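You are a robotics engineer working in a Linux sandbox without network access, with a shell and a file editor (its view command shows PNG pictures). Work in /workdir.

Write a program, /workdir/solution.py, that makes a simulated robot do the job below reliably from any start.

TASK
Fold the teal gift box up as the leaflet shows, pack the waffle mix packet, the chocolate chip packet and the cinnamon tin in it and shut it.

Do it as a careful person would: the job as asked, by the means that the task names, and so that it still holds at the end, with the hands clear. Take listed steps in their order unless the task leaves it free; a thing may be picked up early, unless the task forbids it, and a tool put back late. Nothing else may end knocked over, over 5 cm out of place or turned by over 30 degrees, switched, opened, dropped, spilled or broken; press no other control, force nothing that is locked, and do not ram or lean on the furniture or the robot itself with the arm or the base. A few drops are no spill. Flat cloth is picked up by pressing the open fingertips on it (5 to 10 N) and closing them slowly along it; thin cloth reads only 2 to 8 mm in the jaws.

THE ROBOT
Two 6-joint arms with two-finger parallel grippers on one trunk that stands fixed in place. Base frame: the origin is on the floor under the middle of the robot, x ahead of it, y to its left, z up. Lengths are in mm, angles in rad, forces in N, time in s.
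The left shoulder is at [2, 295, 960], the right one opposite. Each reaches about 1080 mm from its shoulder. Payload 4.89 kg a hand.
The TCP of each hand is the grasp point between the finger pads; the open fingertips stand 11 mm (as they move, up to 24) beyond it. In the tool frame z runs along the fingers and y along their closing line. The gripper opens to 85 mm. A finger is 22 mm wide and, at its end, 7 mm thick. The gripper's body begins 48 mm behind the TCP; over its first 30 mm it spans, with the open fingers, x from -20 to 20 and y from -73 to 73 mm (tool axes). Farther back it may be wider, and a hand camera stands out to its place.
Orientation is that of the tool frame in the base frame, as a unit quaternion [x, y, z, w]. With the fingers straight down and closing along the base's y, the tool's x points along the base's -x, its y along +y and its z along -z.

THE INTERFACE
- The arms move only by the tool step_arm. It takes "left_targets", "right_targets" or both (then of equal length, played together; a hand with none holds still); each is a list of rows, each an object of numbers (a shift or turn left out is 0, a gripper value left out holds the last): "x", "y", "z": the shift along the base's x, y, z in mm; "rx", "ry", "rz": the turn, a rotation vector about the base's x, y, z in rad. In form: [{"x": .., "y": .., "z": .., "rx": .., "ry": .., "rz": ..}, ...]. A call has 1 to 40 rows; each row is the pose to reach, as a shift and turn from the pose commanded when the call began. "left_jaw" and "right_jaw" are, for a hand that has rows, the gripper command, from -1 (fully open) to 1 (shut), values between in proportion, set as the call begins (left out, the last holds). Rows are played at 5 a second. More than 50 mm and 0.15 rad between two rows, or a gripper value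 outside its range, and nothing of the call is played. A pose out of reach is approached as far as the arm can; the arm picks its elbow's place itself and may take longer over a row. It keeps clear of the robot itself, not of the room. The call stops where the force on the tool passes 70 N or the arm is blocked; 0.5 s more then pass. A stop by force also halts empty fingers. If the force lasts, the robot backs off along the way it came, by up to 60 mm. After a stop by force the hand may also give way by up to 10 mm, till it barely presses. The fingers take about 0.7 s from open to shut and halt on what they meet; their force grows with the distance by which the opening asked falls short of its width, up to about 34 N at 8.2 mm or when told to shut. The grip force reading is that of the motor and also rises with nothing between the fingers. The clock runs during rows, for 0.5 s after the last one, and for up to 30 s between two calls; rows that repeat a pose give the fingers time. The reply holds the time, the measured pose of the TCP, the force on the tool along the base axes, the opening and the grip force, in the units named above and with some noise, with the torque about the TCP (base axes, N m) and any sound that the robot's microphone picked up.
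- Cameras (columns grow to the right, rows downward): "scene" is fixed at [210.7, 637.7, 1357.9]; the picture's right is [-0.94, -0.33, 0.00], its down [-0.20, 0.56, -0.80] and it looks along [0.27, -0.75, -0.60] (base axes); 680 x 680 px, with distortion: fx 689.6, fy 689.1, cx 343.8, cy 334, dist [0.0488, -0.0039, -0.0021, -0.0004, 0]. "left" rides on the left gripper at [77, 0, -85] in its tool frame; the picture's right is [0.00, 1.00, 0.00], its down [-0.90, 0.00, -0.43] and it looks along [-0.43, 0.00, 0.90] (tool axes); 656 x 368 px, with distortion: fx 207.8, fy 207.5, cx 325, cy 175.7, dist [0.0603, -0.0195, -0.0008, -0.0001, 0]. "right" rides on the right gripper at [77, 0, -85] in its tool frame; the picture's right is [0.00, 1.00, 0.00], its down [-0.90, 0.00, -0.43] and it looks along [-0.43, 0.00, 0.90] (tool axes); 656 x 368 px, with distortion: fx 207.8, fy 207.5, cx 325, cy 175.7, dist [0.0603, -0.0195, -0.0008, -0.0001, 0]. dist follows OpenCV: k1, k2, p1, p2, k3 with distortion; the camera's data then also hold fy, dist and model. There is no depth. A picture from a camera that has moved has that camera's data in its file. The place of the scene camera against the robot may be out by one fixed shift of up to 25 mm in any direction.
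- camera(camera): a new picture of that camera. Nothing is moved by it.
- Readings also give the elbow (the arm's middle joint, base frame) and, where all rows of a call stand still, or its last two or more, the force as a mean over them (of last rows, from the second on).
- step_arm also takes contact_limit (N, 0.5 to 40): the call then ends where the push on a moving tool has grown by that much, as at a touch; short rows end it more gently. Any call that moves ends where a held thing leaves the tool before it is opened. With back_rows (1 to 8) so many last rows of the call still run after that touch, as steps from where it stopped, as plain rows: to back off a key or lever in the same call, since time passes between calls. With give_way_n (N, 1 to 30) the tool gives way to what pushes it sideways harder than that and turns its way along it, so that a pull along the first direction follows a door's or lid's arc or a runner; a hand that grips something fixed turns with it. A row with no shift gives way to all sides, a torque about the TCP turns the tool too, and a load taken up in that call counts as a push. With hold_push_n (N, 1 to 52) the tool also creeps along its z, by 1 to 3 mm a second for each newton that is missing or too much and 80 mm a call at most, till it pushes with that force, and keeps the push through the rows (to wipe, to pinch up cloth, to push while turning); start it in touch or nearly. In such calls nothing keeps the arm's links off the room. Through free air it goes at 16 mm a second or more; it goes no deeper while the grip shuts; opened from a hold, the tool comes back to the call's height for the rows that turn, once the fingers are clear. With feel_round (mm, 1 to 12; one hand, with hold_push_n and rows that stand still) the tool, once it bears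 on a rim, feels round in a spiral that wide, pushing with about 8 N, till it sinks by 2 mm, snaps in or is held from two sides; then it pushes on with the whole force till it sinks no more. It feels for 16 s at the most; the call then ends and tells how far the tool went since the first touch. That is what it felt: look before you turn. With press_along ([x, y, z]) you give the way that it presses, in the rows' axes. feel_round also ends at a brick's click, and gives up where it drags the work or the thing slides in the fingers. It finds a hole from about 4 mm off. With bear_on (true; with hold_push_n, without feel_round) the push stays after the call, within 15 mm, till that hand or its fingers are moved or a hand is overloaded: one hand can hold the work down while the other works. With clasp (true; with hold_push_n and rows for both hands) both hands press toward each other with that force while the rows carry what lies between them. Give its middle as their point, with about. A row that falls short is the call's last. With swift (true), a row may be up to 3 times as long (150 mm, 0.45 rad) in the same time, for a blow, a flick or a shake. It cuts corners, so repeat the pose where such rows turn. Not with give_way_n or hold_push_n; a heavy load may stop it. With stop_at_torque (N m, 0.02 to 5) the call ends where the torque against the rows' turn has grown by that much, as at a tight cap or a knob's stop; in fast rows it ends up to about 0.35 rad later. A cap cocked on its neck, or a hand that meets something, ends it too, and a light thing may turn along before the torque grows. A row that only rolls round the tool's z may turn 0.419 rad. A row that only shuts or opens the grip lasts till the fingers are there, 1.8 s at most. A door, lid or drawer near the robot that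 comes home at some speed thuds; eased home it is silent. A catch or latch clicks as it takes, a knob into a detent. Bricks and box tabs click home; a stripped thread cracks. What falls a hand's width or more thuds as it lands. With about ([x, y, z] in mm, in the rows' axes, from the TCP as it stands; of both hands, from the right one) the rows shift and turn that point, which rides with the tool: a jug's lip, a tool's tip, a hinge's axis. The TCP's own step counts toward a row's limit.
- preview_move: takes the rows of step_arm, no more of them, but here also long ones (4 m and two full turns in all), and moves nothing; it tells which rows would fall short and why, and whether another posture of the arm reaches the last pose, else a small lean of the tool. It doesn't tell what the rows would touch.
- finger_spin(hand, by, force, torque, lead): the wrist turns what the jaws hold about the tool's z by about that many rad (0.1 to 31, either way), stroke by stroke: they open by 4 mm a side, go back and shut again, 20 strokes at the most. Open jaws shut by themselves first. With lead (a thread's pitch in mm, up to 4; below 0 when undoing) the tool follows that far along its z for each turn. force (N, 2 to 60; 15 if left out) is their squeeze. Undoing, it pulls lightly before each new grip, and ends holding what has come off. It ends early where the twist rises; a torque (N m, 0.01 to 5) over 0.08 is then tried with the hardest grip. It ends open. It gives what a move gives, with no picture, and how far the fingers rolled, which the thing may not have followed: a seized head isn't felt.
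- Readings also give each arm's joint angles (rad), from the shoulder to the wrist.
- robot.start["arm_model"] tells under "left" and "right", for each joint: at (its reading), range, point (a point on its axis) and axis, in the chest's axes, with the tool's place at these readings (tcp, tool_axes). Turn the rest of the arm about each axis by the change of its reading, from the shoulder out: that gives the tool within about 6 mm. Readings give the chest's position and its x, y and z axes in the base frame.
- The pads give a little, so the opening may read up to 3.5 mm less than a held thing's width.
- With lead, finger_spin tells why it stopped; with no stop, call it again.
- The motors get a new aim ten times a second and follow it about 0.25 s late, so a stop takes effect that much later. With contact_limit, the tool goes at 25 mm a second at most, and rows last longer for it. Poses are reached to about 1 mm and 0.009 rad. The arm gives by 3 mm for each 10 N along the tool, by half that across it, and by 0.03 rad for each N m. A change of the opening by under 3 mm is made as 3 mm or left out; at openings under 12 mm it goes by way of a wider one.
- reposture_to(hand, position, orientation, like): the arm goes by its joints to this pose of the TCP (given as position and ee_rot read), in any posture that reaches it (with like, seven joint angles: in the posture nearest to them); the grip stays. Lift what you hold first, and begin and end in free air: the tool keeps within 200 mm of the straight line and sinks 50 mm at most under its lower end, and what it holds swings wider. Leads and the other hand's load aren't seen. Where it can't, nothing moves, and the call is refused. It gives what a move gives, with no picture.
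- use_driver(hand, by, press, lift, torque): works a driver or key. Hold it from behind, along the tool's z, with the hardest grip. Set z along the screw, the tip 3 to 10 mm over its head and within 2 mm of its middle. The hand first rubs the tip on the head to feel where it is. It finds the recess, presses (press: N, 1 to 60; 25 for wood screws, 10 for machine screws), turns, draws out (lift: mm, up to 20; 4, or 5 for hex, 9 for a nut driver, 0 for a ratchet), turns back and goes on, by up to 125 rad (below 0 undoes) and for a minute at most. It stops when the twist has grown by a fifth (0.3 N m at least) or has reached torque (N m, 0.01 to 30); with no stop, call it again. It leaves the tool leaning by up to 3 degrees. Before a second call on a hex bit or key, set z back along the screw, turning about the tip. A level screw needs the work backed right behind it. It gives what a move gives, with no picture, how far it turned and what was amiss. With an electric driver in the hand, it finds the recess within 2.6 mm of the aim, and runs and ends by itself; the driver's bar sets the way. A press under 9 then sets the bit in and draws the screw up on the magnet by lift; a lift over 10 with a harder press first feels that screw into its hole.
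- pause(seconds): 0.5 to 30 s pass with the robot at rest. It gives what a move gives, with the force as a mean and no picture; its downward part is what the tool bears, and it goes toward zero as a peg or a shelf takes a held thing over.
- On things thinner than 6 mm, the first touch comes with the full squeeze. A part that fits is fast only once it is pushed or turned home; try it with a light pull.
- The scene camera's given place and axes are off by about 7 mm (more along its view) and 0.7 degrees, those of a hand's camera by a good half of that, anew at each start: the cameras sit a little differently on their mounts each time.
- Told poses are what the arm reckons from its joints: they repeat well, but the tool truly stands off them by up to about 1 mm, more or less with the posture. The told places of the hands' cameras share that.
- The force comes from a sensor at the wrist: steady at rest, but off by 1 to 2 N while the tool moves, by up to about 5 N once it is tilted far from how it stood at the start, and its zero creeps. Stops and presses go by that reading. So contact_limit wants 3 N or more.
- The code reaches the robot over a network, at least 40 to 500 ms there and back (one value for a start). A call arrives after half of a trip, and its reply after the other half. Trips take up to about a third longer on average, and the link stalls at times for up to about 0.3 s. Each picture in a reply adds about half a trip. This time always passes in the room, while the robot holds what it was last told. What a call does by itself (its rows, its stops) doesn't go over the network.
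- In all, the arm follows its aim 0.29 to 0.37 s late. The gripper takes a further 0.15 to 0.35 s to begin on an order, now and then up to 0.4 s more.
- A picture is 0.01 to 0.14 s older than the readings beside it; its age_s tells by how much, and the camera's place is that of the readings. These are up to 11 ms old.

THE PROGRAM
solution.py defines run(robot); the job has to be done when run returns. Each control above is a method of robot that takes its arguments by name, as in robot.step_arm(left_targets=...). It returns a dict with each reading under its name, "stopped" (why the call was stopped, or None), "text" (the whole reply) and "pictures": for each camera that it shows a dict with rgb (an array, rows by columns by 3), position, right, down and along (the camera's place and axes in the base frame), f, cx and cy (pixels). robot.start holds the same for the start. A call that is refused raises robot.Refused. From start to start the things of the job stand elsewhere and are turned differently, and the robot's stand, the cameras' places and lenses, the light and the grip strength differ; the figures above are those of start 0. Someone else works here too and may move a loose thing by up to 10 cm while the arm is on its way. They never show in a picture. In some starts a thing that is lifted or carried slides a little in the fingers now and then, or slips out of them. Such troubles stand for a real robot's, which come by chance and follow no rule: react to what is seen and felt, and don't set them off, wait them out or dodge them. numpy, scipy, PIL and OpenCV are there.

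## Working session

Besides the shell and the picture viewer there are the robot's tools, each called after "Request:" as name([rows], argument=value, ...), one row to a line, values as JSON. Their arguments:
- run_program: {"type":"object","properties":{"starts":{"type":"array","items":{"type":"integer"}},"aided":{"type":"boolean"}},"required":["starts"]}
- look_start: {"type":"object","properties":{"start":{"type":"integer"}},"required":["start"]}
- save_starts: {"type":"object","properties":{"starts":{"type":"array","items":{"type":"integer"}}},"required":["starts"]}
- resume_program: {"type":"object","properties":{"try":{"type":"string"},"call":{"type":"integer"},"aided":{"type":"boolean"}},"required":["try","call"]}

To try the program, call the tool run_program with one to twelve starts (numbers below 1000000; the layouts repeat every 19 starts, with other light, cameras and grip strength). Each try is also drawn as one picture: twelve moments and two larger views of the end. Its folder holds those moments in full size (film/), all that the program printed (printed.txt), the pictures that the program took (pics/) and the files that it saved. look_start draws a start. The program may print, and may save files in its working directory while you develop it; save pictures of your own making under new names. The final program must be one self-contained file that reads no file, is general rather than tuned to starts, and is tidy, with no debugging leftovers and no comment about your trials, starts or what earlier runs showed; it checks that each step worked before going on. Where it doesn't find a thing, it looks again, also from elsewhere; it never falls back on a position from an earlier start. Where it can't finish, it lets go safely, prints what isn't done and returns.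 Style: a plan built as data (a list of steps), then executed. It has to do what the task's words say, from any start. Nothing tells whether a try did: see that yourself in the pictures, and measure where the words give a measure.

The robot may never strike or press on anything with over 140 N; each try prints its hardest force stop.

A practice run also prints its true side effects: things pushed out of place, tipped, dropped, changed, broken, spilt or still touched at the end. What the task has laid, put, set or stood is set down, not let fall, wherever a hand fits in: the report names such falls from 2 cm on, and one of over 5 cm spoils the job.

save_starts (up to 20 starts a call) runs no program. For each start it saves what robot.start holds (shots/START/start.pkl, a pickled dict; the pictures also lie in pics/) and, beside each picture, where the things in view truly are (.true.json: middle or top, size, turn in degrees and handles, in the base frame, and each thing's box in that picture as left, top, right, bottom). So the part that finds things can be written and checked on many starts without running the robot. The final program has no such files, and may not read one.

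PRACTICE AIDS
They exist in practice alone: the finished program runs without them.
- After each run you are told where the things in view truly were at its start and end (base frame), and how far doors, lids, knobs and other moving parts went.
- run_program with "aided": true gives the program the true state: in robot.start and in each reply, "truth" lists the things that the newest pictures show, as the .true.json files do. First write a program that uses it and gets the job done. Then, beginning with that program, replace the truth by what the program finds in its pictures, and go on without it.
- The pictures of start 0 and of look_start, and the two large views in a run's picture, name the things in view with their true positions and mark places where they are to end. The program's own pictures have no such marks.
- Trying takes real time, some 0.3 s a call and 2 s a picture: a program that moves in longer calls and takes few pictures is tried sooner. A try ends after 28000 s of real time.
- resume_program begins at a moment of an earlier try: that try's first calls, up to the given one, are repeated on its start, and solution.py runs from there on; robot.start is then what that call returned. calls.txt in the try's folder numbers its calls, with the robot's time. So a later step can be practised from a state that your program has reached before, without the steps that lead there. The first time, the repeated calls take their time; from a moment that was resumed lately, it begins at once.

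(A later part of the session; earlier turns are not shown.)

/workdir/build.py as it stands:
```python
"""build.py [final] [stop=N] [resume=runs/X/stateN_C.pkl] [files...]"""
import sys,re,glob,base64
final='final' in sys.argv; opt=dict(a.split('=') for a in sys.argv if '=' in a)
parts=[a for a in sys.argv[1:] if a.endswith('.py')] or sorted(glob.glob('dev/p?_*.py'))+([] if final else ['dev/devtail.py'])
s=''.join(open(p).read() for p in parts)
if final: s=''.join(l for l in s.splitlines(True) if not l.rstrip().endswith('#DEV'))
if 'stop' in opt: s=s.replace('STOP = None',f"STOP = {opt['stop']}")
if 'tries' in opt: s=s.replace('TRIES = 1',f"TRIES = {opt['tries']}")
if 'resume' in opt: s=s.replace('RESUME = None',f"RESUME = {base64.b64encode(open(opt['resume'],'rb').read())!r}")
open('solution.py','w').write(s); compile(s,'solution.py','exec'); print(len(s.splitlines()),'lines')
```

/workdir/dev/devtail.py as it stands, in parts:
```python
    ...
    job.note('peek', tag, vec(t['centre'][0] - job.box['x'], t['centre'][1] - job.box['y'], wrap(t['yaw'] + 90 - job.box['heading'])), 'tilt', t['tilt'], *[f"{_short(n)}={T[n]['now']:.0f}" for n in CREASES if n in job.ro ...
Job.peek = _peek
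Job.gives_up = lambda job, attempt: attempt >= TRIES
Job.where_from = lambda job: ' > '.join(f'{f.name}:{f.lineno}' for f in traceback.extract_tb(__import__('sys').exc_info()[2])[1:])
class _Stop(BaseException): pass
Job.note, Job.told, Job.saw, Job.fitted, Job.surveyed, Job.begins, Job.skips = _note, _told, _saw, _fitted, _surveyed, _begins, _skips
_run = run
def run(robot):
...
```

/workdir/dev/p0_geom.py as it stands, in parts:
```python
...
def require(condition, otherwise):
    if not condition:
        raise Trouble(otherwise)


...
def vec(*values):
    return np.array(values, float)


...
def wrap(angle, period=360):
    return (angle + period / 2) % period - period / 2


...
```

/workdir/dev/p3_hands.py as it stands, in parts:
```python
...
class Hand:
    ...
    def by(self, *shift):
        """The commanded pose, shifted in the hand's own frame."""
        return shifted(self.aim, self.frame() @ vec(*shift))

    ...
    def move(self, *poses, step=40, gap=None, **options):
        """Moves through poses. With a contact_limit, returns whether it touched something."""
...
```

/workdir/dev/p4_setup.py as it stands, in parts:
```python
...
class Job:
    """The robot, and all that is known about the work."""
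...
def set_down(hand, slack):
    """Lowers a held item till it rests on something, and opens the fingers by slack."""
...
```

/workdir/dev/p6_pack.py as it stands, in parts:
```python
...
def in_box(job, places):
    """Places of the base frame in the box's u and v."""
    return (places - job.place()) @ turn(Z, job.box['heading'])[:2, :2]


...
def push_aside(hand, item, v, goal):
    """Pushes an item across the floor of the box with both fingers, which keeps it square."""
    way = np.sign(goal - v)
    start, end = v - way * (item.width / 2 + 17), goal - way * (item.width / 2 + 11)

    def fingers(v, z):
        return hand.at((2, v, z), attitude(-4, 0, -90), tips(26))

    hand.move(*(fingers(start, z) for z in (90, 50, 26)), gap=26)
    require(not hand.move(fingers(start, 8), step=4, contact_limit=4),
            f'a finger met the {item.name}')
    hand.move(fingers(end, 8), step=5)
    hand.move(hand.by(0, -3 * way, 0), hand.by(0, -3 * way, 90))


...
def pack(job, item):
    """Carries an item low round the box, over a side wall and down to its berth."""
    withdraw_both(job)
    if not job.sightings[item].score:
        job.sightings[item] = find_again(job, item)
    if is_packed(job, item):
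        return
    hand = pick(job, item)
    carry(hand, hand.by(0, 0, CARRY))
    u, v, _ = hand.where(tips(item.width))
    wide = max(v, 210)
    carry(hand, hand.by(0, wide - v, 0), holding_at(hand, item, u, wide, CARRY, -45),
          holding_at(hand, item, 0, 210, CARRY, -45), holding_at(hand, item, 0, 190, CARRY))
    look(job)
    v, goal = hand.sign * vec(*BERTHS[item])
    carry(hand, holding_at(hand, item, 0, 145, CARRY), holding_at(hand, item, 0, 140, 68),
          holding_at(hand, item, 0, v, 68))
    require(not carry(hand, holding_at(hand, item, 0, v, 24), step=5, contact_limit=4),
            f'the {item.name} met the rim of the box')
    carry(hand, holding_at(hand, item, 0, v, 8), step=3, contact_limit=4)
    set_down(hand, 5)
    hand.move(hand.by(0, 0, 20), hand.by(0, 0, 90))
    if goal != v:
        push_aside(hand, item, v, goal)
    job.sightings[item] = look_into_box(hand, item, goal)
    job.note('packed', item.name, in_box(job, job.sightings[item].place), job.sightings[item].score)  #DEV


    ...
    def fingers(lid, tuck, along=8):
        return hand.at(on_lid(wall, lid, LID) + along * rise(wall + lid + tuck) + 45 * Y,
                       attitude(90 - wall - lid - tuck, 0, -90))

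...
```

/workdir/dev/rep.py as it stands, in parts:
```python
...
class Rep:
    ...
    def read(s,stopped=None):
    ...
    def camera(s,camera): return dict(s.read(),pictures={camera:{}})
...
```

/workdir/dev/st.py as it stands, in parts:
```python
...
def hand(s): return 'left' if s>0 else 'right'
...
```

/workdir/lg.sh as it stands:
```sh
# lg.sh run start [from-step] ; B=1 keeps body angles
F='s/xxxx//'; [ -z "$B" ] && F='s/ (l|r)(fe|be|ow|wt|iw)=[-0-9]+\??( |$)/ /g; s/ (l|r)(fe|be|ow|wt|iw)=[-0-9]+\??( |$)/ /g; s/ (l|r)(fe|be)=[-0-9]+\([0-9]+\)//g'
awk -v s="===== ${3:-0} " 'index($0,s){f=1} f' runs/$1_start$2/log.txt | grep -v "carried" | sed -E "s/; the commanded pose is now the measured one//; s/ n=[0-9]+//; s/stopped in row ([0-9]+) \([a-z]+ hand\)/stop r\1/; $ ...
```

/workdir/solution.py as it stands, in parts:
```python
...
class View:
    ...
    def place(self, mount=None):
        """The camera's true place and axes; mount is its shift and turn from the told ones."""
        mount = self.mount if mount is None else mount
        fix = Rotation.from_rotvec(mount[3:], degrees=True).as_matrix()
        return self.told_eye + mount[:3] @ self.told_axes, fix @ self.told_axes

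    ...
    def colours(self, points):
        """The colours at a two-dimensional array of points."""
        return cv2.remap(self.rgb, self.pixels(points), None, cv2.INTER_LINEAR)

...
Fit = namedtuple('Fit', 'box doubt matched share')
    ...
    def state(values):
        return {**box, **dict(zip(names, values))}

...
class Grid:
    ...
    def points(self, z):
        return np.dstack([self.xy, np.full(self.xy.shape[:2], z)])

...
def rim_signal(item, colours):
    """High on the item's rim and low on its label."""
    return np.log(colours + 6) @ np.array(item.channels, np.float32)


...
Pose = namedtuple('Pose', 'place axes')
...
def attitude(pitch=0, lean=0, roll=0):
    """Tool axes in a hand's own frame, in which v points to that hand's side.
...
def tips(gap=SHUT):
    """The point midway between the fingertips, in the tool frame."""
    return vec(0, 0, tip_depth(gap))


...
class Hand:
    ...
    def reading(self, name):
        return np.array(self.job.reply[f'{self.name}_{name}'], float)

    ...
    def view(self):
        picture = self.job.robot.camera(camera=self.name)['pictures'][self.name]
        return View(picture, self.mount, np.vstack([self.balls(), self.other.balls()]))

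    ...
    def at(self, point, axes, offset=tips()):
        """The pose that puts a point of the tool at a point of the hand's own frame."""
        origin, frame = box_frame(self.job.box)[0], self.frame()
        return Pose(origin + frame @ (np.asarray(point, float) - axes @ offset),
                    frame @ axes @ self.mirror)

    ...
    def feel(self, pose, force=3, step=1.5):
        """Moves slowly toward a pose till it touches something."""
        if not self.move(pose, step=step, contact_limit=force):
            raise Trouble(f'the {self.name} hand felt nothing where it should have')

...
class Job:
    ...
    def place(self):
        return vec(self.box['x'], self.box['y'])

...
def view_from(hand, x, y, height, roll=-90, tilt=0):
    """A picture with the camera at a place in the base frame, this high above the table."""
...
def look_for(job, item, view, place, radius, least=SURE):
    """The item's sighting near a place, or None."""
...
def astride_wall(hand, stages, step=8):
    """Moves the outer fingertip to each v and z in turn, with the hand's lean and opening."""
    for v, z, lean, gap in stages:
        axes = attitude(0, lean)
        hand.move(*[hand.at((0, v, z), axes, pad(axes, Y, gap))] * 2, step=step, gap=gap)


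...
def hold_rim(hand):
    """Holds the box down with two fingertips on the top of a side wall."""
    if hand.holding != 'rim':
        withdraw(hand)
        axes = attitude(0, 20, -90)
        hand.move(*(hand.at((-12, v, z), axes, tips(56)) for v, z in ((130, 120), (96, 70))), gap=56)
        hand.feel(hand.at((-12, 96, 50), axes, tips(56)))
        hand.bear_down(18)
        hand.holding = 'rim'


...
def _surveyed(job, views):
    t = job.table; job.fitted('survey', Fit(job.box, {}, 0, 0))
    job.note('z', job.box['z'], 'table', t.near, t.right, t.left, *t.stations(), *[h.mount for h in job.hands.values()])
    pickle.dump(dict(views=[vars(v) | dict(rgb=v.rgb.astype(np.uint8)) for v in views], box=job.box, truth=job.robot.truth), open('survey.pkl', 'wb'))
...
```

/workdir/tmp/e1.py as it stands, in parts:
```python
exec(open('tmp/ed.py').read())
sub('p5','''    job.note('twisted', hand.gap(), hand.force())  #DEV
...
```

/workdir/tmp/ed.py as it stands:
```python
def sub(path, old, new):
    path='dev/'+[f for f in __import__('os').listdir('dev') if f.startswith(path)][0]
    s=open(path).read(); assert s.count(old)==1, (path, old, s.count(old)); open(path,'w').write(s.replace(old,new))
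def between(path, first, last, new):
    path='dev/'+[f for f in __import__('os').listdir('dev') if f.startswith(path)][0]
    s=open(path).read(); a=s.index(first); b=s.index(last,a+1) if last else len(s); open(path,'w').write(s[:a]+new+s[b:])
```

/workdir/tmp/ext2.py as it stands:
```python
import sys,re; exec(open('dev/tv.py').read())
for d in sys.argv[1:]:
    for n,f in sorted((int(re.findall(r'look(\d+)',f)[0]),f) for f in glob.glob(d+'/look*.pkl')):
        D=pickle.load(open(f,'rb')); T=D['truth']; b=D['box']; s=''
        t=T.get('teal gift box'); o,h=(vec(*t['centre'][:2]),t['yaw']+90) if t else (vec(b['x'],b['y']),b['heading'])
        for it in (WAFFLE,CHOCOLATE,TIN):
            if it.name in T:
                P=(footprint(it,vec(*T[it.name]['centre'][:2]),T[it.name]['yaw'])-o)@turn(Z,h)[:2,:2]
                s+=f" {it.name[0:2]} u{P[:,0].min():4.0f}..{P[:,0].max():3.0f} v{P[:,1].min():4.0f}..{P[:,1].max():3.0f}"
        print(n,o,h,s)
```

```bash
cd /workdir && sh lg.sh 064 100 10 | head -70
```

```text
[189] ===== 10 fold and lock the right wall t 412 real 2
[194] # left [-54.5 49.4 28.9] F [-0.5 4.1 11.7]
[196] flap scores 2842.8445 1204.5002
[196] TROUBLE the finger missed the side flap fold_side_wall:1726 > curl_inner_wall:1687 > stand_side_flap:1669 > scoop_side_flap:1647 > require:22
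[205] LOOK left right [478.4 -0.1 0.3] err [ 0.4 -0.1 0.3] 0.98 fw=78? bw=76? rbe=87
[206] ===== 10 fold and lock the right wall t 443 real 91
[208] LOOK left right [478.4 -0.2 0.3] err [ 0.4 -0.2 0.3] 0.98 fw=78? bw=76? rbe=87
[211] pinched front wall 2.1 35.7 [-0.3 -0.4 1.2]
[218] flap scores -906.786 1337.9508
[226] LOOK left right [479.6 0.3 0. ] err [ 0.6 -0.7 0. ] 0.98 fw=78? bw=77? rbe=87 
[229] pinched front wall 2.1 35.4 [ 1. -0.4 0.6]
[238] ears pressed [ 0.2 88.4 48.7]
[263] # right heard: click, click [29.5 89.3 15.7] F [-0.3 2.5 14.3]
[263] home 2 [29.5 89.3 15.7] [-0.3 2.5 14.3]
[270] LOOK left right [485.2 0.1 0.2] err [1.2 0.1 0.2] 0.94 fw=88? bw=91? lid=-4 
[271] ===== 11 fold and lock the left wall t 562 real 399
[275] LOOK left right [485.3 0.3 0.2] err [1.3 0.3 0.2] 0.95 fw=88? bw=91? lid=-5 riw=92
[277] pinched side wall 6.5 41.9 [ 1.1 -0.2 0.6]
[283] flap scores -661.4779 1626.3424
[290] # left stop r6: the held thing left the tool [20.2 86.7 24.1] F [-1.5 -1.3 1.1]
[293] # left heard: click, click [27.6 88.8 26.3] F [-2. -1.8 0.8]
[293] home 2 [27.6 88.8 26.3] [-2. -1.8 0.8]
[298] LOOK left [490.6 0.9 -1.8] err [ 1.6 -0.1 0.2] 0.96 fw=89 bw=90 lid=-4 liw=92 riw=92
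[299] ===== 12 pack the waffle mix packet t 616 real 531
```

```bash
cd /workdir; for d in runs/056_start* runs/061_start*; do echo -n "$(basename $d): "; grep -h " packed " $d/log.txt | sed -E 's/^\[[0-9]+\] packed (.{3})[a-z ]*/\1/' | tr '\n' ' '; echo; done; for d in runs/061_start*; do echo $d; python3 tmp/ext2.py $d | grep " wa " | grep " ci " | tail -4 | head -2; done
```

```text
056_start60: waf[ 0. 50.] 0.5 cho[  1. -54.] 0.6 cin[ 1.9 -2.4] 1.1 
056_start67: waf[ 3.5 51.2] 0.5 cho[  2.1 -85.4] 0.4 cin[ 1.4 -2.9] 0.8 
056_start68: waf[ 3.5 51.1] 0.5 cho[-43.5 -66.1] 0.3 cin[ 0.5 -2.5] 1.1 
056_start70: waf[-0.6 53. ] 0.6 cho[  4.  -56.4] 0.5 cin[ 1. -2.] 1.0 
056_start71: waf[ 4.  51.1] 0.5 cho[  2.5 -54.5] 0.4 cin[ 0.5 -3. ] 1.2 
056_start72: waf[ 7.9 53.7] 0.5 cho[  3.5 -56. ] 0.4 cin[ 0.5 -2.5] 0.9 
056_start74: waf[ 8.4 52.8] 0.5 cho[  1.5 -56. ] 0.3 cin[-0.5 -2.5] 1.2 
056_start82: 
061_start100: 
061_start101: waf[ 7.5 52. ] 0.5 cho[  3. -55.] 0.5 cin[ 0.5 -1. ] 1.2 
061_start103: waf[ 5.  52.5] 0.4 cho[  0.5 -56. ] 0.4 cin[ 0.5 -3. ] 1.1 
061_start111: waf[ 4.  51.2] 0.4 cho[  1.  -55.5] 0.4 cin[-0.1 -2. ] 0.8 
061_start113: waf[ 7.  52.3] 0.5 cho[  2.6 -56.9] 0.4 cin[ 0.5 -4. ] 0.7 
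061_start95: waf[ 4.5 51. ] 0.5 cho[  2.  -56.6] 0.5 cin[ 0.5 -3. ] 1.1 
061_start96: waf[ 5.  52.6] 0.4 cho[  4. -55.] 0.5 cin[ 0.  -1.5] 0.8 
061_start97: waf[ 5.4 53.2] 0.5 cho[  5.  -55.9] 0.4 cin[ 0.5 -4.5] 1.1 
061_start99: waf[ 5.9 52.3] 0.5 cho[  3.6 -56.4] 0.4 cin[ 0.5 -3.5] 1.0 
runs/061_start100
367 [467.   7.] -4.0  wa u 130..210 v 187..278 ch u 111..183 v-229..-188 ci u 287..327 v-194..-154
374 [467.   9.] -4.0  wa u 130..210 v 185..276 ch u 111..183 v-231..-190 ci u 287..327 v-196..-156
runs/061_start101
417 [473. -59.] 1.0  wa u -32.. 50 v  29.. 77 ch u -33.. 37 v -77..-39 ci u -21.. 19 v -25.. 15
431 [475. -60.] 1.0  wa u -32.. 50 v  30.. 78 ch u -33.. 37 v -77..-39 ci u -20.. 20 v -24.. 16
runs/061_start103
403 [485.   2.] 2.0  wa u -36.. 46 v  31.. 79 ch u -37.. 33 v -79..-41 ci u -21.. 19 v -24.. 16
417 [488.   1.] 2.0  wa u -36.. 46 v  31.. 79 ch u -38.. 32 v -78..-42 ci u -22.. 18 v -24.. 16
runs/061_start111
421 [478. -13.] -1.0  wa u -36.. 46 v  30.. 78 ch u -34.. 36 v -75..-39 ci u -20.. 20 v -23.. 17
435 [481. -12.] -2.0  wa u -36.. 46 v  29.. 77 ch u -34.. 36 v -77..-39 ci u -20.. 20 v -24.. 16
runs/061_start113
431 [480.   1.] -2.0  wa u -35.. 48 v  29.. 78 ch u -34.. 38 v -77..-37 ci u -19.. 21 v -24.. 16
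445 [481.   2.] -2.0  wa u -34.. 49 v  28.. 77 ch u -33.. 39 v -78..-38 ci u -18.. 22 v -25.. 15
runs/061_start95
445 [490.  -3.] 2.0  wa u -38.. 44 v  30.. 78 ch u -38.. 32 v -79..-41 ci u -22.. 18 v -25.. 15
459 [492.  -3.] 1.0  wa u -38.. 44 v  30.. 78 ch u -38.. 34 v -79..-41 ci u -22.. 18 v -25.. 15
runs/061_start96
423 [485.  -7.] 0.0  wa u -35.. 47 v  30.. 80 ch u -33.. 39 v -80..-38 ci u -21.. 19 v -24.. 16
437 [487.  -7.] 0.0  wa u -36.. 48 v  30.. 80 ch u -33.. 39 v -80..-38 ci u -21.. 19 v -24.. 16
runs/061_start97
409 [480.   0.] -1.0  wa u -37.. 47 v  28.. 80 ch u -32.. 40 v -80..-40 ci u -19.. 21 v -25.. 15
421 [482.   0.] -1.0  wa u -37.. 47 v  28.. 80 ch u -32.. 40 v -81..-41 ci u -20.. 20 v -25.. 15
runs/061_start99
442 [487.  -1.] -3.0  wa u -36.. 46 v  29.. 77 ch u -32.. 38 v -76..-40 ci u -19.. 21 v -24.. 16
456 [490.   0.] -3.0  wa u -36.. 46 v  29.. 77 ch u -33.. 37 v -76..-40 ci u -20.. 20 v -25.. 15
```

```bash
cd /workdir && sh lg.sh 061 97 12 | head -90
```

```text
[305] ===== 12 pack the waffle mix packet t 634 real 1120
[314] saw waff [601.5 232.5] 0 score 0.70 err [-1.5 0.5] 0 tilt 0
[318] gripped waffle mix packet left 0 43.6 11.1
[322] LOOK right [476.7 2. -1.7] err [-0.3 1. 0.3] 0.88 fw=89 bw=90? lid=-5? rfe=85? riw=92?
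[326] down [ 1.3 24.9 9.4] [-1.6 -0.6 1.2] True
[335] saw waff [483.8 55. ] 172 score 0.47 err [-1.2 1. ] 0 tilt 0
[335] packed waffle mix packet [ 5.4 53.2] 0.5
[336] ===== 13 pack the chocolate chip packet t 698 real 1183
[342] saw choc [ 575.5 -235. ] 90 score 0.38 err [-0.5 -3. ] 0 tilt 0
[346] gripped chocolate chip packet right -90 36.0 17.6
[350] LOOK left [478.3 0.3 -0.9] err [-0.7 -0.7 0.1] 0.97 fw=90 bw=90 lid=-5 lwt=88 row=87(90) 
[354] down [ 0.1 29. 9.4] [-1. -0.7 0.5] True
[363] saw choc [482.4 -55.7] 0 score 0.40 err [-0.6 -0.7] 0 tilt 0
[363] packed chocolate chip packet [ 5. -55.9] 0.4
[364] ===== 14 pack the cinnamon tin t 754 real 1240
[370] saw cinn [ 703.5 -274.5] 0 score 0.79 err [-0.5 0.5] -66 tilt 0
[374] gripped cinnamon tin right -30 40.4 17.4
[378] LOOK left [479.7 -0.8 -0.9] err [-0.3 -0.8 0.1] 0.96 fw=90 bw=90 lid=-5 lwt=88 row=86(90) 
[382] down [0.1 4.3 9.3] [-1.1 -0.7 0.8] True
[387] saw cinn [480.1 -5.3] 0 score 1.11 err [-0.9 -0.3] -35 tilt 0
[387] packed cinnamon tin [ 0.5 -4.5] 1.1
[388] ===== 15 fold the left wing t 802 real 1287
[391] LOOK left right [479.8 0.2 -0.9] err [-0.2 0.2 0.1] 0.91 fw=90? bw=90? lid=-5 lwt=88 row=86(90) 
[396] pinched lid 2.0 23.8 [-1.2 -0.6 -0.2]
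[403] LOOK left [479.5 -1. -1.2] err [-0.5 -1. -0.2] 0.99 fw=90 bw=90 lwt=88 llw=89(92) row=86(90) 
[404] ===== 16 fold the right wing t 840 real 1364
[409] LOOK left right [479.6 -0.2 -0.9] err [-0.4 -0.2 0.1] 0.92 fw=90? bw=90? lwt=88 llw=90 row=86(90) 
[414] pinched lid 2.0 23.4 [-0.6 -0.1 1.1]
[421] LOOK right [481.7 1.2 -1. ] err [-0.3 1.2 -0. ] 0.99 fw=90 bw=90 lwt=88 llw=90 rwt=87 rlw=90(94)
[422] ===== 17 fold the tuck flap t 882 real 1454
[428] pinched lid 2.0 23.4 [-0.3 0.1 0.2]
[435] LOOK left [482.5 -0.9 -1.4] err [-0.5 -0.9 -0.4] 0.99 fw=90 bw=89 lid=-2 tf=55 lwt=88 llw=90 row=87(90) rlw=90(94)
[436] ===== 18 shut the lid t 909 real 1531
[443] peek (54, 109, 32) [0.5 0.9 0.4] lid=54 tf=105 [-2.6 -0.7 4.7]
[446] peek (70, 109, 32) [0.5 0.9 0.4] lid=68 tf=108 [-2.1 -0.4 1.9]
[449] peek (76, 105, 24) [0.5 0.9 0.4] lid=72 tf=105 [-1.9 -1.5 4.1]
[452] peek (83, 98, 12) [0.5 0.9 0.4] lid=78 tf=99 [-0.6 -0.6 4.5]
[453] # left stop r3: the held thing left the tool [-37.4 30.6 64.1] F [ 0.9 -0.4 1.7]
[454] # left stop r4: the held thing left the tool [-61.6 30.5 66.3] F [ 0.6 -0.6 1.1]
[457] peek slid [-17.5 6.9 12.4] lid=78 tf=99 [1.3 0.6 6. ]
[458] pressed [-30.5 30.6 71.4] [-0.9 0.2 3.7]
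[459] TROUBLE something keeps the lid from going down shut_lid:1937 > require:22
[467] LOOK left right [466.2 6.5 10.2] err [ 1.2 0.5 -0.8] 0.82 fw=89 bw=92 lid=79 tf=60(99) lwt=88 llw=90 rwt=87 rlw=90(94)
[468] ===== 18 shut the lid t 961 real 1672
[476] peek slid [-1.2 -0.5 0.8] lid=86 tf=94 [-0.1 -0.2 1.3]
[477] pressed [-35.3 29.4 56.5] [-0.7 -0.2 4.2]
[480] LOOK left [465. 4.9 10.7] err [-0. -1.1 -0.3] 0.99 fw=90 bw=91 lid=90 tf=90 liw=92? llw=90 rwt=87 rlw=90
[481] ===== 19 take the hands away t 984 real 1730
[482] # right stop r3: the held thing left the tool [-11.1 93.6 130. ] F [ 0.4 -0.9 -1.4]
[486] LOOK left right [464.9 5.9 10.8] 0.99 fw=90 bw=91 lid=90 tf=90 lwt=88 llw=90 rwt=87 rlw=90
[487] ===== 20 None t 991 real 1740
```

```bash
cd /workdir && python3 - <<'E'
exec(open('tmp/ed.py').read())
sub('p6',"""for z in (90, 50, 26)), gap=26)
    require(not hand.move(fingers(start, 8), step=4, contact_limit=4),
            f'a finger met the {item.name}')
    hand.move(fingers(end, 8), step=5)""","""for z in (90, 50, 26)), gap=26)
    require(not hand.move(fingers(start, 12), step=4, contact_limit=4),
            f'a finger met the {item.name}')
    hand.job.item_in_box(item, hand)  #DEV
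    hand.move(fingers(end, 12), step=5)""")
sub('p6',"""    set_down(hand, 5)
    hand.move(hand.by(0, 0, 20)""","""    set_down(hand, 3)
    hand.move(hand.by(0, 0, 20)""")
sub('devtail',"Job.peek = _peek\n","""Job.peek = _peek
def _item_in_box(job, item, hand):
    job.robot.camera(camera=hand.name); t = job.robot.truth[item.name]
    job.note('in box', item.name[:4], item.name in job.robot.fresh, in_box(job, vec(*t['centre'][:2])), wrap(t['yaw'] - job.box['heading'], 180))
Job.item_in_box = _item_in_box
""")
E
python3 build.py tries=4 stop=16 resume=runs/061_start97/state12_305.pkl
```

```text
2133 lines
```

Request:
resume_program(try="061_start97", call=305, aided=true)

```text
start 97: the program ran to its end; ended at 844 s after 102 calls; force stops 0; side effects: gift lid is still touched; gift flap is still touched; picture: runs/065_start97/film.png
truly, at the start (base frame, mm): teal gift box middle [397.0, -23.0, 741.0], turned -86.0 degrees; waffle mix packet middle [560.0, 249.0, 749.0], turned -160.0 degrees; teal gift box inside top [401.0, -23.0, 742.0], turned -86.0 degrees; chocolate chip packet middle [558.0, -232.0, 748.0], turned -42.0 degrees; cinnamon tin middle [704.0, -275.0, 748.0], turned -114.0 degrees; teal gift box left lid wing middle [559.0, 92.0, 741.0], turned to 0.0 degrees (shut 90.0, open 0.0); gift box leaflet middle [801.0, 7.0, 873.0], turned -96.0 degrees; teal gift box tuck flap middle [646.0, -6.0, 741.0], turned to -0.0 degrees (shut 90.0, open 0.0); teal gift box left back ear middle [472.0, 95.0, 741.0], turned to 0.0 degrees (shut 90.0, open 0.0); tomato slice middle [580.0, 340.0, 752.0], turned -87.0 degrees; teal gift box lid middle [565.0, -12.0, 741.0], turned to -0.0 degrees (shut 90.0, open 0.0); sausage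 patty middle [498.0, 341.0, 753.0], turned -87.0 degrees; teal gift box back wall middle [481.0, -17.0, 741.0], turned to -0.0 degrees (shut 90.0, open 0.0); teal gift box left wall top middle [386.0, 128.0, 741.0], turned to 0.0 degrees (shut 90.0, open 0.0); teal gift box left inner wall middle [384.0, 158.0, 741.0], turned to 0.0 degrees (shut 90.0, open 0.0); teal gift box left outer wall middle [388.0, 96.0, 741.0], turned to -0.0 degrees (shut 90.0, open 0.0)
truly, at the end (base frame, mm): teal gift box middle [482.0, 0.0, 741.0], turned -91.0 degrees; waffle mix packet middle [487.0, 53.0, 751.0], turned 178.0 degrees; teal gift box inside top [486.0, 0.0, 742.0], turned -91.0 degrees; chocolate chip packet middle [483.0, -56.0, 751.0], turned 1.0 degrees; cinnamon tin middle [480.0, -4.0, 751.0], turned -145.0 degrees; teal gift box tuck flap middle [536.0, 0.0, 935.0], turned to -0.6 degrees (shut 90.0, open 0.0); teal gift box lid middle [537.0, 0.0, 854.0], turned to 0.5 degrees (shut 90.0, open 0.0); teal gift box right lid wing middle [536.0, -105.0, 856.0], turned to -0.2 degrees (shut 90.0, open 0.0); teal gift box right wall top middle [481.0, -88.0, 799.0], turned to 85.6 degrees (shut 90.0, open 0.0); teal gift box left lid wing middle [517.0, 82.0, 855.0], turned to 90.3 degrees (shut 90.0, open 0.0); teal gift box back wall middle [538.0, 0.0, 770.0], turned to 90.1 degrees (shut 90.0, open 0.0); teal gift box right back ear middle [512.0, -89.0, 768.0], turned to 89.5 degrees (shut 90.0, open 0.0); teal gift box right inner wall middle [481.0, -85.0, 771.0], turned to 93.6 degrees (shut 90.0, open 0.0); teal gift box right outer wall middle [481.0, -91.0, 770.0], turned to 89.5 degrees (shut 90.0, open 0.0); teal gift box left wall top middle [483.0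, 89.0, 799.0], turned to 88.0 degrees (shut 90.0, open 0.0); teal gift box front wall middle [426.0, 1.0, 770.0], turned to 89.4 degrees (shut 90.0, open 0.0)
truly, parts that move: teal gift box left lid wing turns from 90 (shut) to 0 (open) degrees: 0 at the start, -0.3 to 158.5 on the way, 90.3 at the end; teal gift box tuck flap turns from 90 (shut) to 0 (open) degrees: -0 at the start, -8.2 to 4.1 on the way, -0.6 at the end; teal gift box left back ear turns from 90 (shut) to 0 (open) degrees: 0 at the start, -18.9 to 163.2 on the way, 89.5 at the end; teal gift box lid turns from 90 (shut) to 0 (open) degrees: -0 at the start, -32.8 to 49.3 on the way, 0.5 at the end; teal gift box back wall turns from 90 (shut) to 0 (open) degrees: -0 at the start, -0 to 109.9 on the way, 90.1 at the end; teal gift box left wall top turns from 90 (shut) to 0 (open) degrees: 0 at the start, -0.3 to 101.7 on the way, 88 at the end; teal gift box left inner wall turns from 90 (shut) to 0 (open) degrees: 0 at the start, -0.1 to 104.2 on the way, 92.3 at the end; teal gift box left outer wall turns from 90 (shut) to 0 (open) degrees: -0 at the start, -6.9 to 90.5 on the way, 89.6 at the end
```

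```bash
cd /workdir && sh lg.sh 065 97 12 | head -50; python3 tmp/ext2.py runs/065_start97
```

```text
[306] ===== 12 pack the waffle mix packet t 636 real 2
[315] saw waff [599. 232.5] 0 score 0.60 err [-4. 0.5] 0 tilt 0
[319] gripped waffle mix packet left 0 43.6 8.5
[323] LOOK right [476.9 1.9 -1.7] err [-0.1 0.9 0.3] 0.93 fw=89? bw=90? lid=-5? rfe=85? riw=92?
[327] down [ 1.2 25.2 9.2] [-2.1 -1.1 0.9] True
[332] in box waff True [ 5.4 24.3] 0.7
[337] saw waff [482.9 53.9] -4 score 0.46 err [-2.1 0.9] -2 tilt 0
[337] packed waffle mix packet [ 4.5 52.1] 0.5
[338] ===== 13 pack the chocolate chip packet t 699 real 88
[344] saw choc [ 575.5 -235. ] 90 score 0.39 err [-0.5 -3. ] 0 tilt 0
[348] gripped chocolate chip packet right -90 36.0 17.9
[352] LOOK left [477.8 -0.1 -1. ] err [-0.2 -1.1 -0. ] 0.97 fw=90 bw=90 lid=-5 lwt=88 row=87(90) 
[356] down [ 0.9 27.4 10. ] [-0.5 -0.8 0.4] True
[361] in box choc True [ 4.7 -27.8] 0.0
[366] saw choc [482.8 -55.6] 0 score 0.42 err [-0.2 -0.6] 0 tilt 0
[366] packed chocolate chip packet [ 6. -55.4] 0.4
[367] ===== 14 pack the cinnamon tin t 755 real 164
[373] saw cinn [ 703.5 -274.5] 0 score 0.80 err [-0.5 0.5] -66 tilt 0
[377] gripped cinnamon tin right -30 40.4 17.1
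[381] LOOK left [479.1 -0.5 -0.9] err [-0.9 -0.5 0.1] 0.97 fw=90 bw=90 lid=-5 lwt=88 row=86(90) 
[385] down [0.3 4.2 8.7] [-1.1 -1.2 1.4] True
[390] saw cinn [479.5 -4.5] 0 score 1.08 err [-0.5 0.5] -35 tilt 0
[390] packed cinnamon tin [ 0.5 -4. ] 1.1
[391] ===== 15 fold the left wing t 803 real 223
[394] LOOK left right [479.3 0.3 -0.9] err [-0.7 0.3 0.1] 0.92 fw=90? bw=90? lid=-6 rfe=85? row=87(90) 
[399] pinched lid 2.0 23.2 [-1. -0.2 0.7]
[406] LOOK left [480.9 -0.7 -1.1] err [-1.1 -0.7 -0.1] 0.98 fw=90 bw=90 lwt=88 llw=90 row=86(90) 
[407] ===== 16 fold the right wing t 842 real 336
323 [477.   1.] -2.0  wa u -38.. 42 v 167..211 ch u  88..126 v-265..-194 ci u 217..256 v-288..-248
352 [478.   1.] -1.0  wa u -34.. 46 v  29.. 75 ch u -34.. 36 v-207..-171 ci u 211..251 v-292..-252
381 [480.   0.] -1.0  wa u -35.. 45 v  29.. 75 ch u -31.. 39 v -73..-37 ci u -21.. 19 v-211..-171
394 [480.   0.] -1.0  wa u -35.. 45 v  29.. 75 ch u -32.. 40 v -76..-38 ci u -20.. 20 v -25.. 15
406 [482.   0.] -1.0  wa u -36.. 44 v  30.. 76 ch u -34.. 38 v -75..-37 ci u -22.. 18 v -24.. 16
```

```bash
cd /workdir && python3 build.py final && awk 'length>100{print FILENAME": "FNR": "length": "$0}' solution.py; python3 -m pyflakes solution.py 2>&1 | head; python3 -m pycodestyle --max-line-length=100 solution.py 2>&1 | head -20; python3 - <<'E'
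import ast,re
s=open('solution.py').read(); t=ast.parse(s)
names=set()
for n in ast.walk(t):
    if isinstance(n,(ast.FunctionDef,ast.ClassDef)): names.add(n.name)
    if isinstance(n,ast.Name) and isinstance(n.ctx,ast.Store): names.add(n.id)
    if isinstance(n,ast.Attribute) and isinstance(n.ctx,ast.Store): names.add(n.attr)
print([n for n in names if len(re.findall(r'\b'+n+r'\b',s))<2])
for f in ast.walk(t):
    if isinstance(f,ast.FunctionDef):
        st={n.id for n in ast.walk(f) if isinstance(n,ast.Name) and isinstance(n.ctx,ast.Store)}|{a.arg for a in f.args.args}
        ld={n.id for n in ast.walk(f) if isinstance(n,ast.Name) and isinstance(n.ctx,ast.Load)}
        u=st-ld-{'_'}
        if u: print(f.name,u)
L=s.split('\n')
for i,l in enumerate(L):
    if re.match(r'(def|class) ',l) and not (L[i-1]=='' and (L[i-2]=='' or L[i-2].startswith('# ---'))): print('blank?',i+1,l)
print(s.count('\n\n\n\n'), 'doubt' , len(re.findall('doubt',s)))
E
grep -n "doubt\|\.matched" solution.py; grep -n "#" solution.py | grep -v "# -----"
```

```text
2008 lines
solution.py: 544: 104:         rim, label = rim_signal(item, view.colours(points[None])).reshape(probes.shape[:3]).mean(axis=2)
solution.py: 791: 101:         return Pose(self.reading('position'), Rotation.from_quat(self.reading('ee_rot')).as_matrix())
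solution.py: 881: 102:                 reached = np.argmin([np.linalg.norm(row.place - self.aim.place) for row in rows[:40]])
solution.py: 1042: 101:     view = view_from(hand, np.clip(place[0], 380, 680), place[1] + 0.12 * height * hand.sign, height)
solution.py: 1705: 102:     astride_wall(hand, [(92.8, 36, 32, 50), (92.8, 25, 18, 42), (92.8, 17, 8, 26), (93.8, 15, 0, 13)])
solution.py: 1845: 101:         hand.move(*(hand.at((-12, v, z), axes, tips(56)) for v, z in ((130, 120), (96, 70))), gap=56)
python3.13: No module named pyflakes
python3.13: No module named pycodestyle
['run']
0 doubt 5
317:Fit = namedtuple('Fit', 'box doubt matched share')
323:    The camera mounts given are adjusted too, in place. The result tells the remaining doubt
360:    doubt = np.sqrt(np.diag(np.linalg.inv(stiffness)))
363:    return Fit(state(values), dict(zip(names, doubt)), matched, matched / max(expected, 1))
1047:    """Finds an item in the given pictures or in new ones, and confirms a doubtful find."""
1211:        if fit and fit.share > 0.8 and fit.matched > 150:
61:CARD = 1.8           # thickness
62:HALF_U = 55.7        # from the middle to the creases of the front and back wall
63:HALF_V = 90.8        # from the middle to the creases of the side walls
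64:WALL = 58.2          # height of the walls
65:EAR_V = 88.5         # from the middle to the creases of the ears
66:LID = 109.7          # from the lid's crease to that of the tuck flap
67:WING_V = 82.4        # from the middle to the creases of the lid's wings
388:                if panel != INDEX['floor']:     # the items may hide the floor
439:REACHED = (140, -560), (920, 620)     # the part of the table that the hands can work on
440:SHOULDER = vec(2, 295)                # the left one, from above
478:ITEMS = (CHOCOLATE, WAFFLE, TIN)     # the most distinct one first
479:SURE = 0.36                          # the contrast from which a close view is trusted
539:    if item is TIN:     # its white side shows too, so the near rim is probed at its foot
697:CAMERA = vec(77, 0, -85)     # in the tool frame
785:    # readings
810:    # poses
840:    # motion
917:TABLE_HEIGHT = 740     # a first guess; the pictures and a touch settle it
1066:GRASP_TILT = -18     # the wrist leans toward the camera's side, and so away from the open lid
1067:CARRY = 34           # how high an item is carried over the table
1068:SQUEEZE = 4          # how far the opening asked lies under an item's width
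1269:PINCHED = ('front wall', 'side wall', 'lid')     # what a hand holds between its jaws
1382:OVERFOLD = 146     # from here these two walls spring back to nearly upright
1521:    # With the lid drawn taut, a twist backward makes its crease buckle toward the floor panel.
1632:        hold_front_wall(hand)     # or the fingers on the ears would drag the box along
1689:    if job.clicks < 2 and not hand.other.holding:     # a loose wall clings to the fingers
1704:    job.box.update({outer: 52, top: 36, inner: 72})     # so it springs open unless it locks
1715:# The v at which each item is set down in the box, and that to which it is then pushed: the
1716:# gripper is too wide to set things down at the sides.
1930:# A step's creases are those that it may leave at any angle if it breaks off.
```

```bash
cd /workdir && python3 - <<'E'
exec(open('tmp/ed.py').read())
sub('p1',"'box doubt matched share'","'box matched share'")
sub('p1',"""    The camera mounts given are adjusted too, in place. The result tells the remaining doubt
    of each value, and the number and the share of the silhouette's samples that fit.""","""    The camera mounts given are adjusted too, in place. The result tells the number and the
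    share of the silhouette's samples that fit.""")
sub('p1',"    doubt = np.sqrt(np.diag(np.linalg.inv(stiffness)))\n","")
sub('p1',"Fit(state(values), dict(zip(names, doubt)), matched,","Fit(state(values), matched,")
sub('devtail',"Fit(job.box, {}, 0, 0)","Fit(job.box, 0, 0)")
sub('p2',"""        rim, label = rim_signal(item, view.colours(points[None])).reshape(probes.shape[:3]).mean(axis=2)
""","""        signal = rim_signal(item, view.colours(points[None]))
        rim, label = signal.reshape(probes.shape[:3]).mean(axis=2)
""")
sub('p3',"""        return Pose(self.reading('position'), Rotation.from_quat(self.reading('ee_rot')).as_matrix())
""","""        axes = Rotation.from_quat(self.reading('ee_rot')).as_matrix()
        return Pose(self.reading('position'), axes)
""")
sub('p3',"""                reached = np.argmin([np.linalg.norm(row.place - self.aim.place) for row in rows[:40]])
                rows = rows[reached:]
""","""                distances = [np.linalg.norm(row.place - self.aim.place) for row in rows[:40]]
                rows = rows[np.argmin(distances):]
""")
sub('p4',"""    view = view_from(hand, np.clip(place[0], 380, 680), place[1] + 0.12 * height * hand.sign, height)
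    return look_for(job, item, view, place, 130)
""","""    x, y = np.clip(place[0], 380, 680), place[1] + 0.12 * height * hand.sign
    return look_for(job, item, view_from(hand, x, y, height), place, 130)
""")
sub('p5',"""    astride_wall(hand, [(92.8, 36, 32, 50), (92.8, 25, 18, 42), (92.8, 17, 8, 26), (93.8, 15, 0, 13)])
""","""    astride_wall(hand, [(92.8, 36, 32, 50), (92.8, 25, 18, 42), (92.8, 17, 8, 26),
                        (93.8, 15, 0, 13)])
""")
sub('p6',"""        axes = attitude(0, 20, -90)
        hand.move(*(hand.at((-12, v, z), axes, tips(56)) for v, z in ((130, 120), (96, 70))), gap=56)
        hand.feel(hand.at((-12, 96, 50), axes, tips(56)))
""","""        poses = [hand.at((-12, v, z), attitude(0, 20, -90), tips(56))
                 for v, z in ((130, 120), (96, 70), (96, 50))]
        hand.move(*poses[:2], gap=56)
        hand.feel(poses[2])
""")
E
python3 build.py final && awk 'length>100' solution.py; cp solution.py tmp/final_1530.py; python3 build.py tries=4
```

```text
2011 lines
2136 lines
```

Request:
run_program(starts=[1000,1001,1002,1003,1004,1005,1006,1007,1008,1009])

```text
start 1000: the program crashed; ended at 572 s after 312 calls; force stops 0; side effects: gift lid is still touched; picture: runs/066_start1000/film.png
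truly, at the start (base frame, mm): teal gift box middle [526.0, -101.0, 741.0], turned -91.0 degrees; waffle mix packet middle [641.0, 136.0, 749.0], turned -60.0 degrees; teal gift box inside top [530.0, -101.0, 742.0], turned -91.0 degrees; chocolate chip packet middle [669.0, -308.0, 748.0], turned -180.0 degrees; cinnamon tin middle [560.0, -318.0, 750.0], turned -120.0 degrees; teal gift box right inner wall middle [523.0, -283.0, 741.0], turned to -0.0 degrees (shut 90.0, open 0.0); teal gift box right wall top middle [523.0, -253.0, 741.0], turned to -0.0 degrees (shut 90.0, open 0.0); teal gift box right outer wall middle [524.0, -221.0, 741.0], turned to -0.0 degrees (shut 90.0, open 0.0); teal gift box right back ear middle [608.0, -216.0, 741.0], turned to 0.0 degrees (shut 90.0, open 0.0); sausage patty middle [597.0, 291.0, 753.0], turned -87.0 degrees; tomato slice middle [680.0, 291.0, 752.0], turned -87.0 degrees; teal gift box left inner wall middle [529.0, 81.0, 741.0], turned to 0.0 degrees (shut 90.0, open 0.0); teal gift box left wall top middle [529.0, 50.0, 741.0], turned to 0.0 degrees (shut 90.0, open 0.0); teal gift box left back ear middle [612.0, 10.0, 741.0], turned to 0.0 degrees (shut 90.0, open 0.0); teal gift box right lid wing middle [695.0, -209.0, 741.0], turned to 0.0 degrees (shut 90.0, open 0.0); cheese square middle [514.0, 291.0, 751.0], turned -87.0 degrees
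truly, at the end (base frame, mm): teal gift box middle [510.0, -10.0, 741.0], turned -91.0 degrees; waffle mix packet middle [513.0, 15.0, 751.0], turned -1.0 degrees; teal gift box inside top [514.0, -10.0, 742.0], turned -91.0 degrees; chocolate chip packet middle [669.0, -308.0, 748.0], turned -180.0 degrees; cinnamon tin middle [410.0, -320.0, 748.0], turned -150.0 degrees; teal gift box front wall middle [454.0, -9.0, 770.0], turned to 89.1 degrees (shut 90.0, open 0.0); teal gift box back wall middle [567.0, -11.0, 770.0], turned to 89.0 degrees (shut 90.0, open 0.0); teal gift box right inner wall middle [509.0, -96.0, 771.0], turned to 93.8 degrees (shut 90.0, open 0.0); teal gift box right outer wall middle [509.0, -101.0, 770.0], turned to 89.5 degrees (shut 90.0, open 0.0); teal gift box right wall top middle [509.0, -99.0, 799.0], turned to 85.5 degrees (shut 90.0, open 0.0); teal gift box lid middle [572.0, -11.0, 854.0], turned to -3.5 degrees (shut 90.0, open 0.0); teal gift box left inner wall middle [512.0, 77.0, 771.0], turned to 92.5 degrees (shut 90.0, open 0.0); teal gift box left outer wall middle [512.0, 81.0, 770.0], turned to 89.6 degrees (shut 90.0, open 0.0); teal gift box left wall top middle [512.0, 79.0, 799.0], turned to 87.9 degrees (shut 90.0, open 0.0); teal gift box right lid wing middle [570.0, -115.0, 855.0], turned to -0.2 degrees (shut 90.0, open 0.0); teal gift box left lid wing middle [574.0, 93.0, 855.0], turned to -0.1 degrees (shut 90.0, open 0.0)
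truly, parts that move: teal gift box right inner wall turns from 90 (shut) to 0 (open) degrees: -0 at the start, -0 to 112.2 on the way, 93.8 at the end; teal gift box right wall top turns from 90 (shut) to 0 (open) degrees: -0 at the start, -0 to 88.1 on the way, 85.5 at the end; teal gift box right outer wall turns from 90 (shut) to 0 (open) degrees: -0 at the start, -0 to 90.5 on the way, 89.5 at the end; teal gift box right back ear turns from 90 (shut) to 0 (open) degrees: 0 at the start, -5.3 to 163.3 on the way, 89.5 at the end; teal gift box left inner wall turns from 90 (shut) to 0 (open) degrees: 0 at the start, 0 to 94 on the way, 92.5 at the end; teal gift box left wall top turns from 90 (shut) to 0 (open) degrees: 0 at the start, -0.3 to 103.9 on the way, 87.9 at the end; teal gift box left back ear turns from 90 (shut) to 0 (open) degrees: 0 at the start, -18.4 to 161.2 on the way, 89.5 at the end; teal gift box right lid wing turns from 90 (shut) to 0 (open) degrees: 0 at the start, -0.2 to 0 on the way, -0.2 at the end
Traceback (most recent call last):
  File "solution.py", line 2135, in run
    try: _run(_Robot(robot))
         ~~~~^^^^^^^^^^^^^^^
  File "solution.py", line 2036, in run
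    step.action(job, *step.arguments)
    ~~~~~~~~~~~^^^^^^^^^^^^^^^^^^^^^^
  File "solution.py", line 1815, in pack
    push_aside(hand, item, v, goal)
    ~~~~~~~~~~^^^^^^^^^^^^^^^^^^^^^
  File "solution.py", line 1773, in push_aside
    hand.job.item_in_box(item, hand)  #DEV
    ~~~~~~~~~~~~~~~~~~~~^^^^^^^^^^^^
  File "solution.py", line 2125, in _item_in_box
    job.robot.camera(camera=hand.name); t = job.robot.truth[item.name]
                                            ~~~~~~~~~~~~~~~^^^^^^^^^^^
KeyError: 'waffle mix packet'

start 1001: the program crashed; ended at 617 s after 326 calls; force stops 0; side effects: gift lid is still touched; picture: runs/066_start1001/film.png
truly, at the start (base frame, mm): teal gift box middle [347.0, 6.0, 741.0], turned -72.0 degrees; waffle mix packet middle [534.0, 228.0, 749.0], turned -123.0 degrees; teal gift box inside top [351.0, 8.0, 742.0], turned -72.0 degrees; chocolate chip packet middle [525.0, -136.0, 748.0], turned 41.0 degrees; cinnamon tin middle [696.0, -230.0, 748.0], turned 64.0 degrees; tomato slice middle [530.0, 390.0, 752.0], turned -87.0 degrees; tomato slice middle [530.0, 473.0, 752.0], turned -98.0 degrees; gift box leaflet middle [764.0, 47.0, 873.0], turned -84.0 degrees; sausage patty middle [448.0, 391.0, 753.0], turned -87.0 degrees; teal gift box left lid wing middle [478.0, 157.0, 741.0], turned to 0.0 degrees (shut 90.0, open 0.0); teal gift box tuck flap middle [585.0, 82.0, 741.0], turned to -0.0 degrees (shut 90.0, open 0.0); sausage patty middle [448.0, 474.0, 753.0], turned -98.0 degrees; teal gift box right inner wall middle [402.0, -167.0, 741.0], turned to 0.0 degrees (shut 90.0, open 0.0); slider leaflet middle [747.0, 622.0, 873.0], turned -90.0 degrees; teal gift box right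 wall top middle [392.0, -138.0, 741.0], turned to 0.0 degrees (shut 90.0, open 0.0); teal gift box right back ear middle [460.0, -76.0, 741.0], turned to 0.0 degrees (shut 90.0, open 0.0)
truly, at the end (base frame, mm): teal gift box middle [463.0, 0.0, 741.0], turned -89.0 degrees; waffle mix packet middle [463.0, 25.0, 751.0], turned 0.0 degrees; teal gift box inside top [467.0, 0.0, 742.0], turned -89.0 degrees; chocolate chip packet middle [588.0, -213.0, 748.0], turned 0.0 degrees; cinnamon tin middle [696.0, -230.0, 748.0], turned 64.0 degrees; teal gift box back wall middle [519.0, 1.0, 770.0], turned to 89.2 degrees (shut 90.0, open 0.0); teal gift box front wall middle [406.0, 0.0, 770.0], turned to 89.2 degrees (shut 90.0, open 0.0); teal gift box right inner wall middle [464.0, -85.0, 771.0], turned to 93.6 degrees (shut 90.0, open 0.0); teal gift box right outer wall middle [464.0, -91.0, 770.0], turned to 89.5 degrees (shut 90.0, open 0.0); teal gift box right wall top middle [464.0, -88.0, 800.0], turned to 85.7 degrees (shut 90.0, open 0.0); teal gift box right back ear middle [496.0, -88.0, 769.0], turned to 89.5 degrees (shut 90.0, open 0.0); teal gift box right front ear middle [432.0, -89.0, 769.0], turned to 89.5 degrees (shut 90.0, open 0.0); teal gift box lid middle [525.0, 1.0, 854.0], turned to -4.1 degrees (shut 90.0, open 0.0); teal gift box left inner wall middle [462.0, 87.0, 771.0], turned to 92.8 degrees (shut 90.0, open 0.0); teal gift box left outer wall middle [462.0, 91.0, 770.0], turned to 89.6 degrees (shut 90.0, open 0.0); teal gift box left wall top middle [462.0, 89.0, 799.0], turned to 87.6 degrees (shut 90.0, open 0.0)
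truly, parts that move: teal gift box left lid wing turns from 90 (shut) to 0 (open) degrees: 0 at the start, 0 to 1.7 on the way, 1.6 at the end; teal gift box tuck flap turns from 90 (shut) to 0 (open) degrees: -0 at the start, -5 to 4.1 on the way, -0.2 at the end; teal gift box right inner wall turns from 90 (shut) to 0 (open) degrees: 0 at the start, 0 to 112.1 on the way, 93.6 at the end; teal gift box right wall top turns from 90 (shut) to 0 (open) degrees: 0 at the start, 0 to 88.1 on the way, 85.7 at the end; teal gift box right back ear turns from 90 (shut) to 0 (open) degrees: 0 at the start, -8.9 to 163.1 on the way, 89.5 at the end; teal gift box lid turns from 90 (shut) to 0 (open) degrees: -0 at the start, -39.5 to 48.5 on the way, -4.1 at the end; teal gift box right lid wing turns from 90 (shut) to 0 (open) degrees: 0 at the start, 0 to 0 on the way, 0 at the end; teal gift box back wall turns from 90 (shut) to 0 (open) degrees: -0 at the start, -0 to 113.4 on the way, 89.2 at the end
clear the work space: a finger met the waffle mix packet
Traceback (most recent call last):
  File "solution.py", line 2135, in run
    try: _run(_Robot(robot))
         ~~~~^^^^^^^^^^^^^^^
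  File "solution.py", line 2036, in run
    step.action(job, *step.arguments)
    ~~~~~~~~~~~^^^^^^^^^^^^^^^^^^^^^^
  File "solution.py", line 1815, in pack
    push_aside(hand, item, v, goal)
    ~~~~~~~~~~^^^^^^^^^^^^^^^^^^^^^
  File "solution.py", line 1773, in push_aside
    hand.job.item_in_box(item, hand)  #DEV
    ~~~~~~~~~~~~~~~~~~~~^^^^^^^^^^^^
  File "solution.py", line 2125, in _item_in_box
    job.robot.camera(camera=hand.name); t = job.robot.truth[item.name]
                                            ~~~~~~~~~~~~~~~^^^^^^^^^^^
KeyError: 'waffle mix packet'

start 1002: the program crashed; ended at 649 s after 340 calls; force stops 0; side effects: gift lid is still touched; picture: runs/066_start1002/film.png
truly, at the start (base frame, mm): teal gift box middle [426.0, 130.0, 741.0], turned -59.0 degrees; waffle mix packet middle [698.0, 294.0, 750.0], turned -103.0 degrees; teal gift box inside top [430.0, 132.0, 742.0], turned -59.0 degrees; chocolate chip packet middle [384.0, -152.0, 748.0], turned -159.0 degrees; cinnamon tin middle [571.0, -132.0, 748.0], turned -95.0 degrees; tomato slice middle [580.0, 390.0, 752.0], turned -87.0 degrees; sausage patty middle [498.0, 391.0, 753.0], turned -87.0 degrees; teal gift box left lid wing middle [518.0, 308.0, 741.0], turned to 0.0 degrees (shut 90.0, open 0.0); tomato slice middle [580.0, 473.0, 752.0], turned -98.0 degrees; sausage patty middle [498.0, 474.0, 753.0], turned -98.0 degrees; cheese square middle [414.0, 390.0, 751.0], turned -87.0 degrees; filling platter middle [456.0, 432.0, 743.0], turned -90.0 degrees; teal gift box lid middle [571.0, 218.0, 741.0], turned to -0.0 degrees (shut 90.0, open 0.0); teal gift box tuck flap middle [640.0, 259.0, 741.0], turned to -0.0 degrees (shut 90.0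, open 0.0); teal gift box left back ear middle [439.0, 270.0, 741.0], turned to 0.0 degrees (shut 90.0, open 0.0); cheese square middle [414.0, 473.0, 751.0], turned -98.0 degrees
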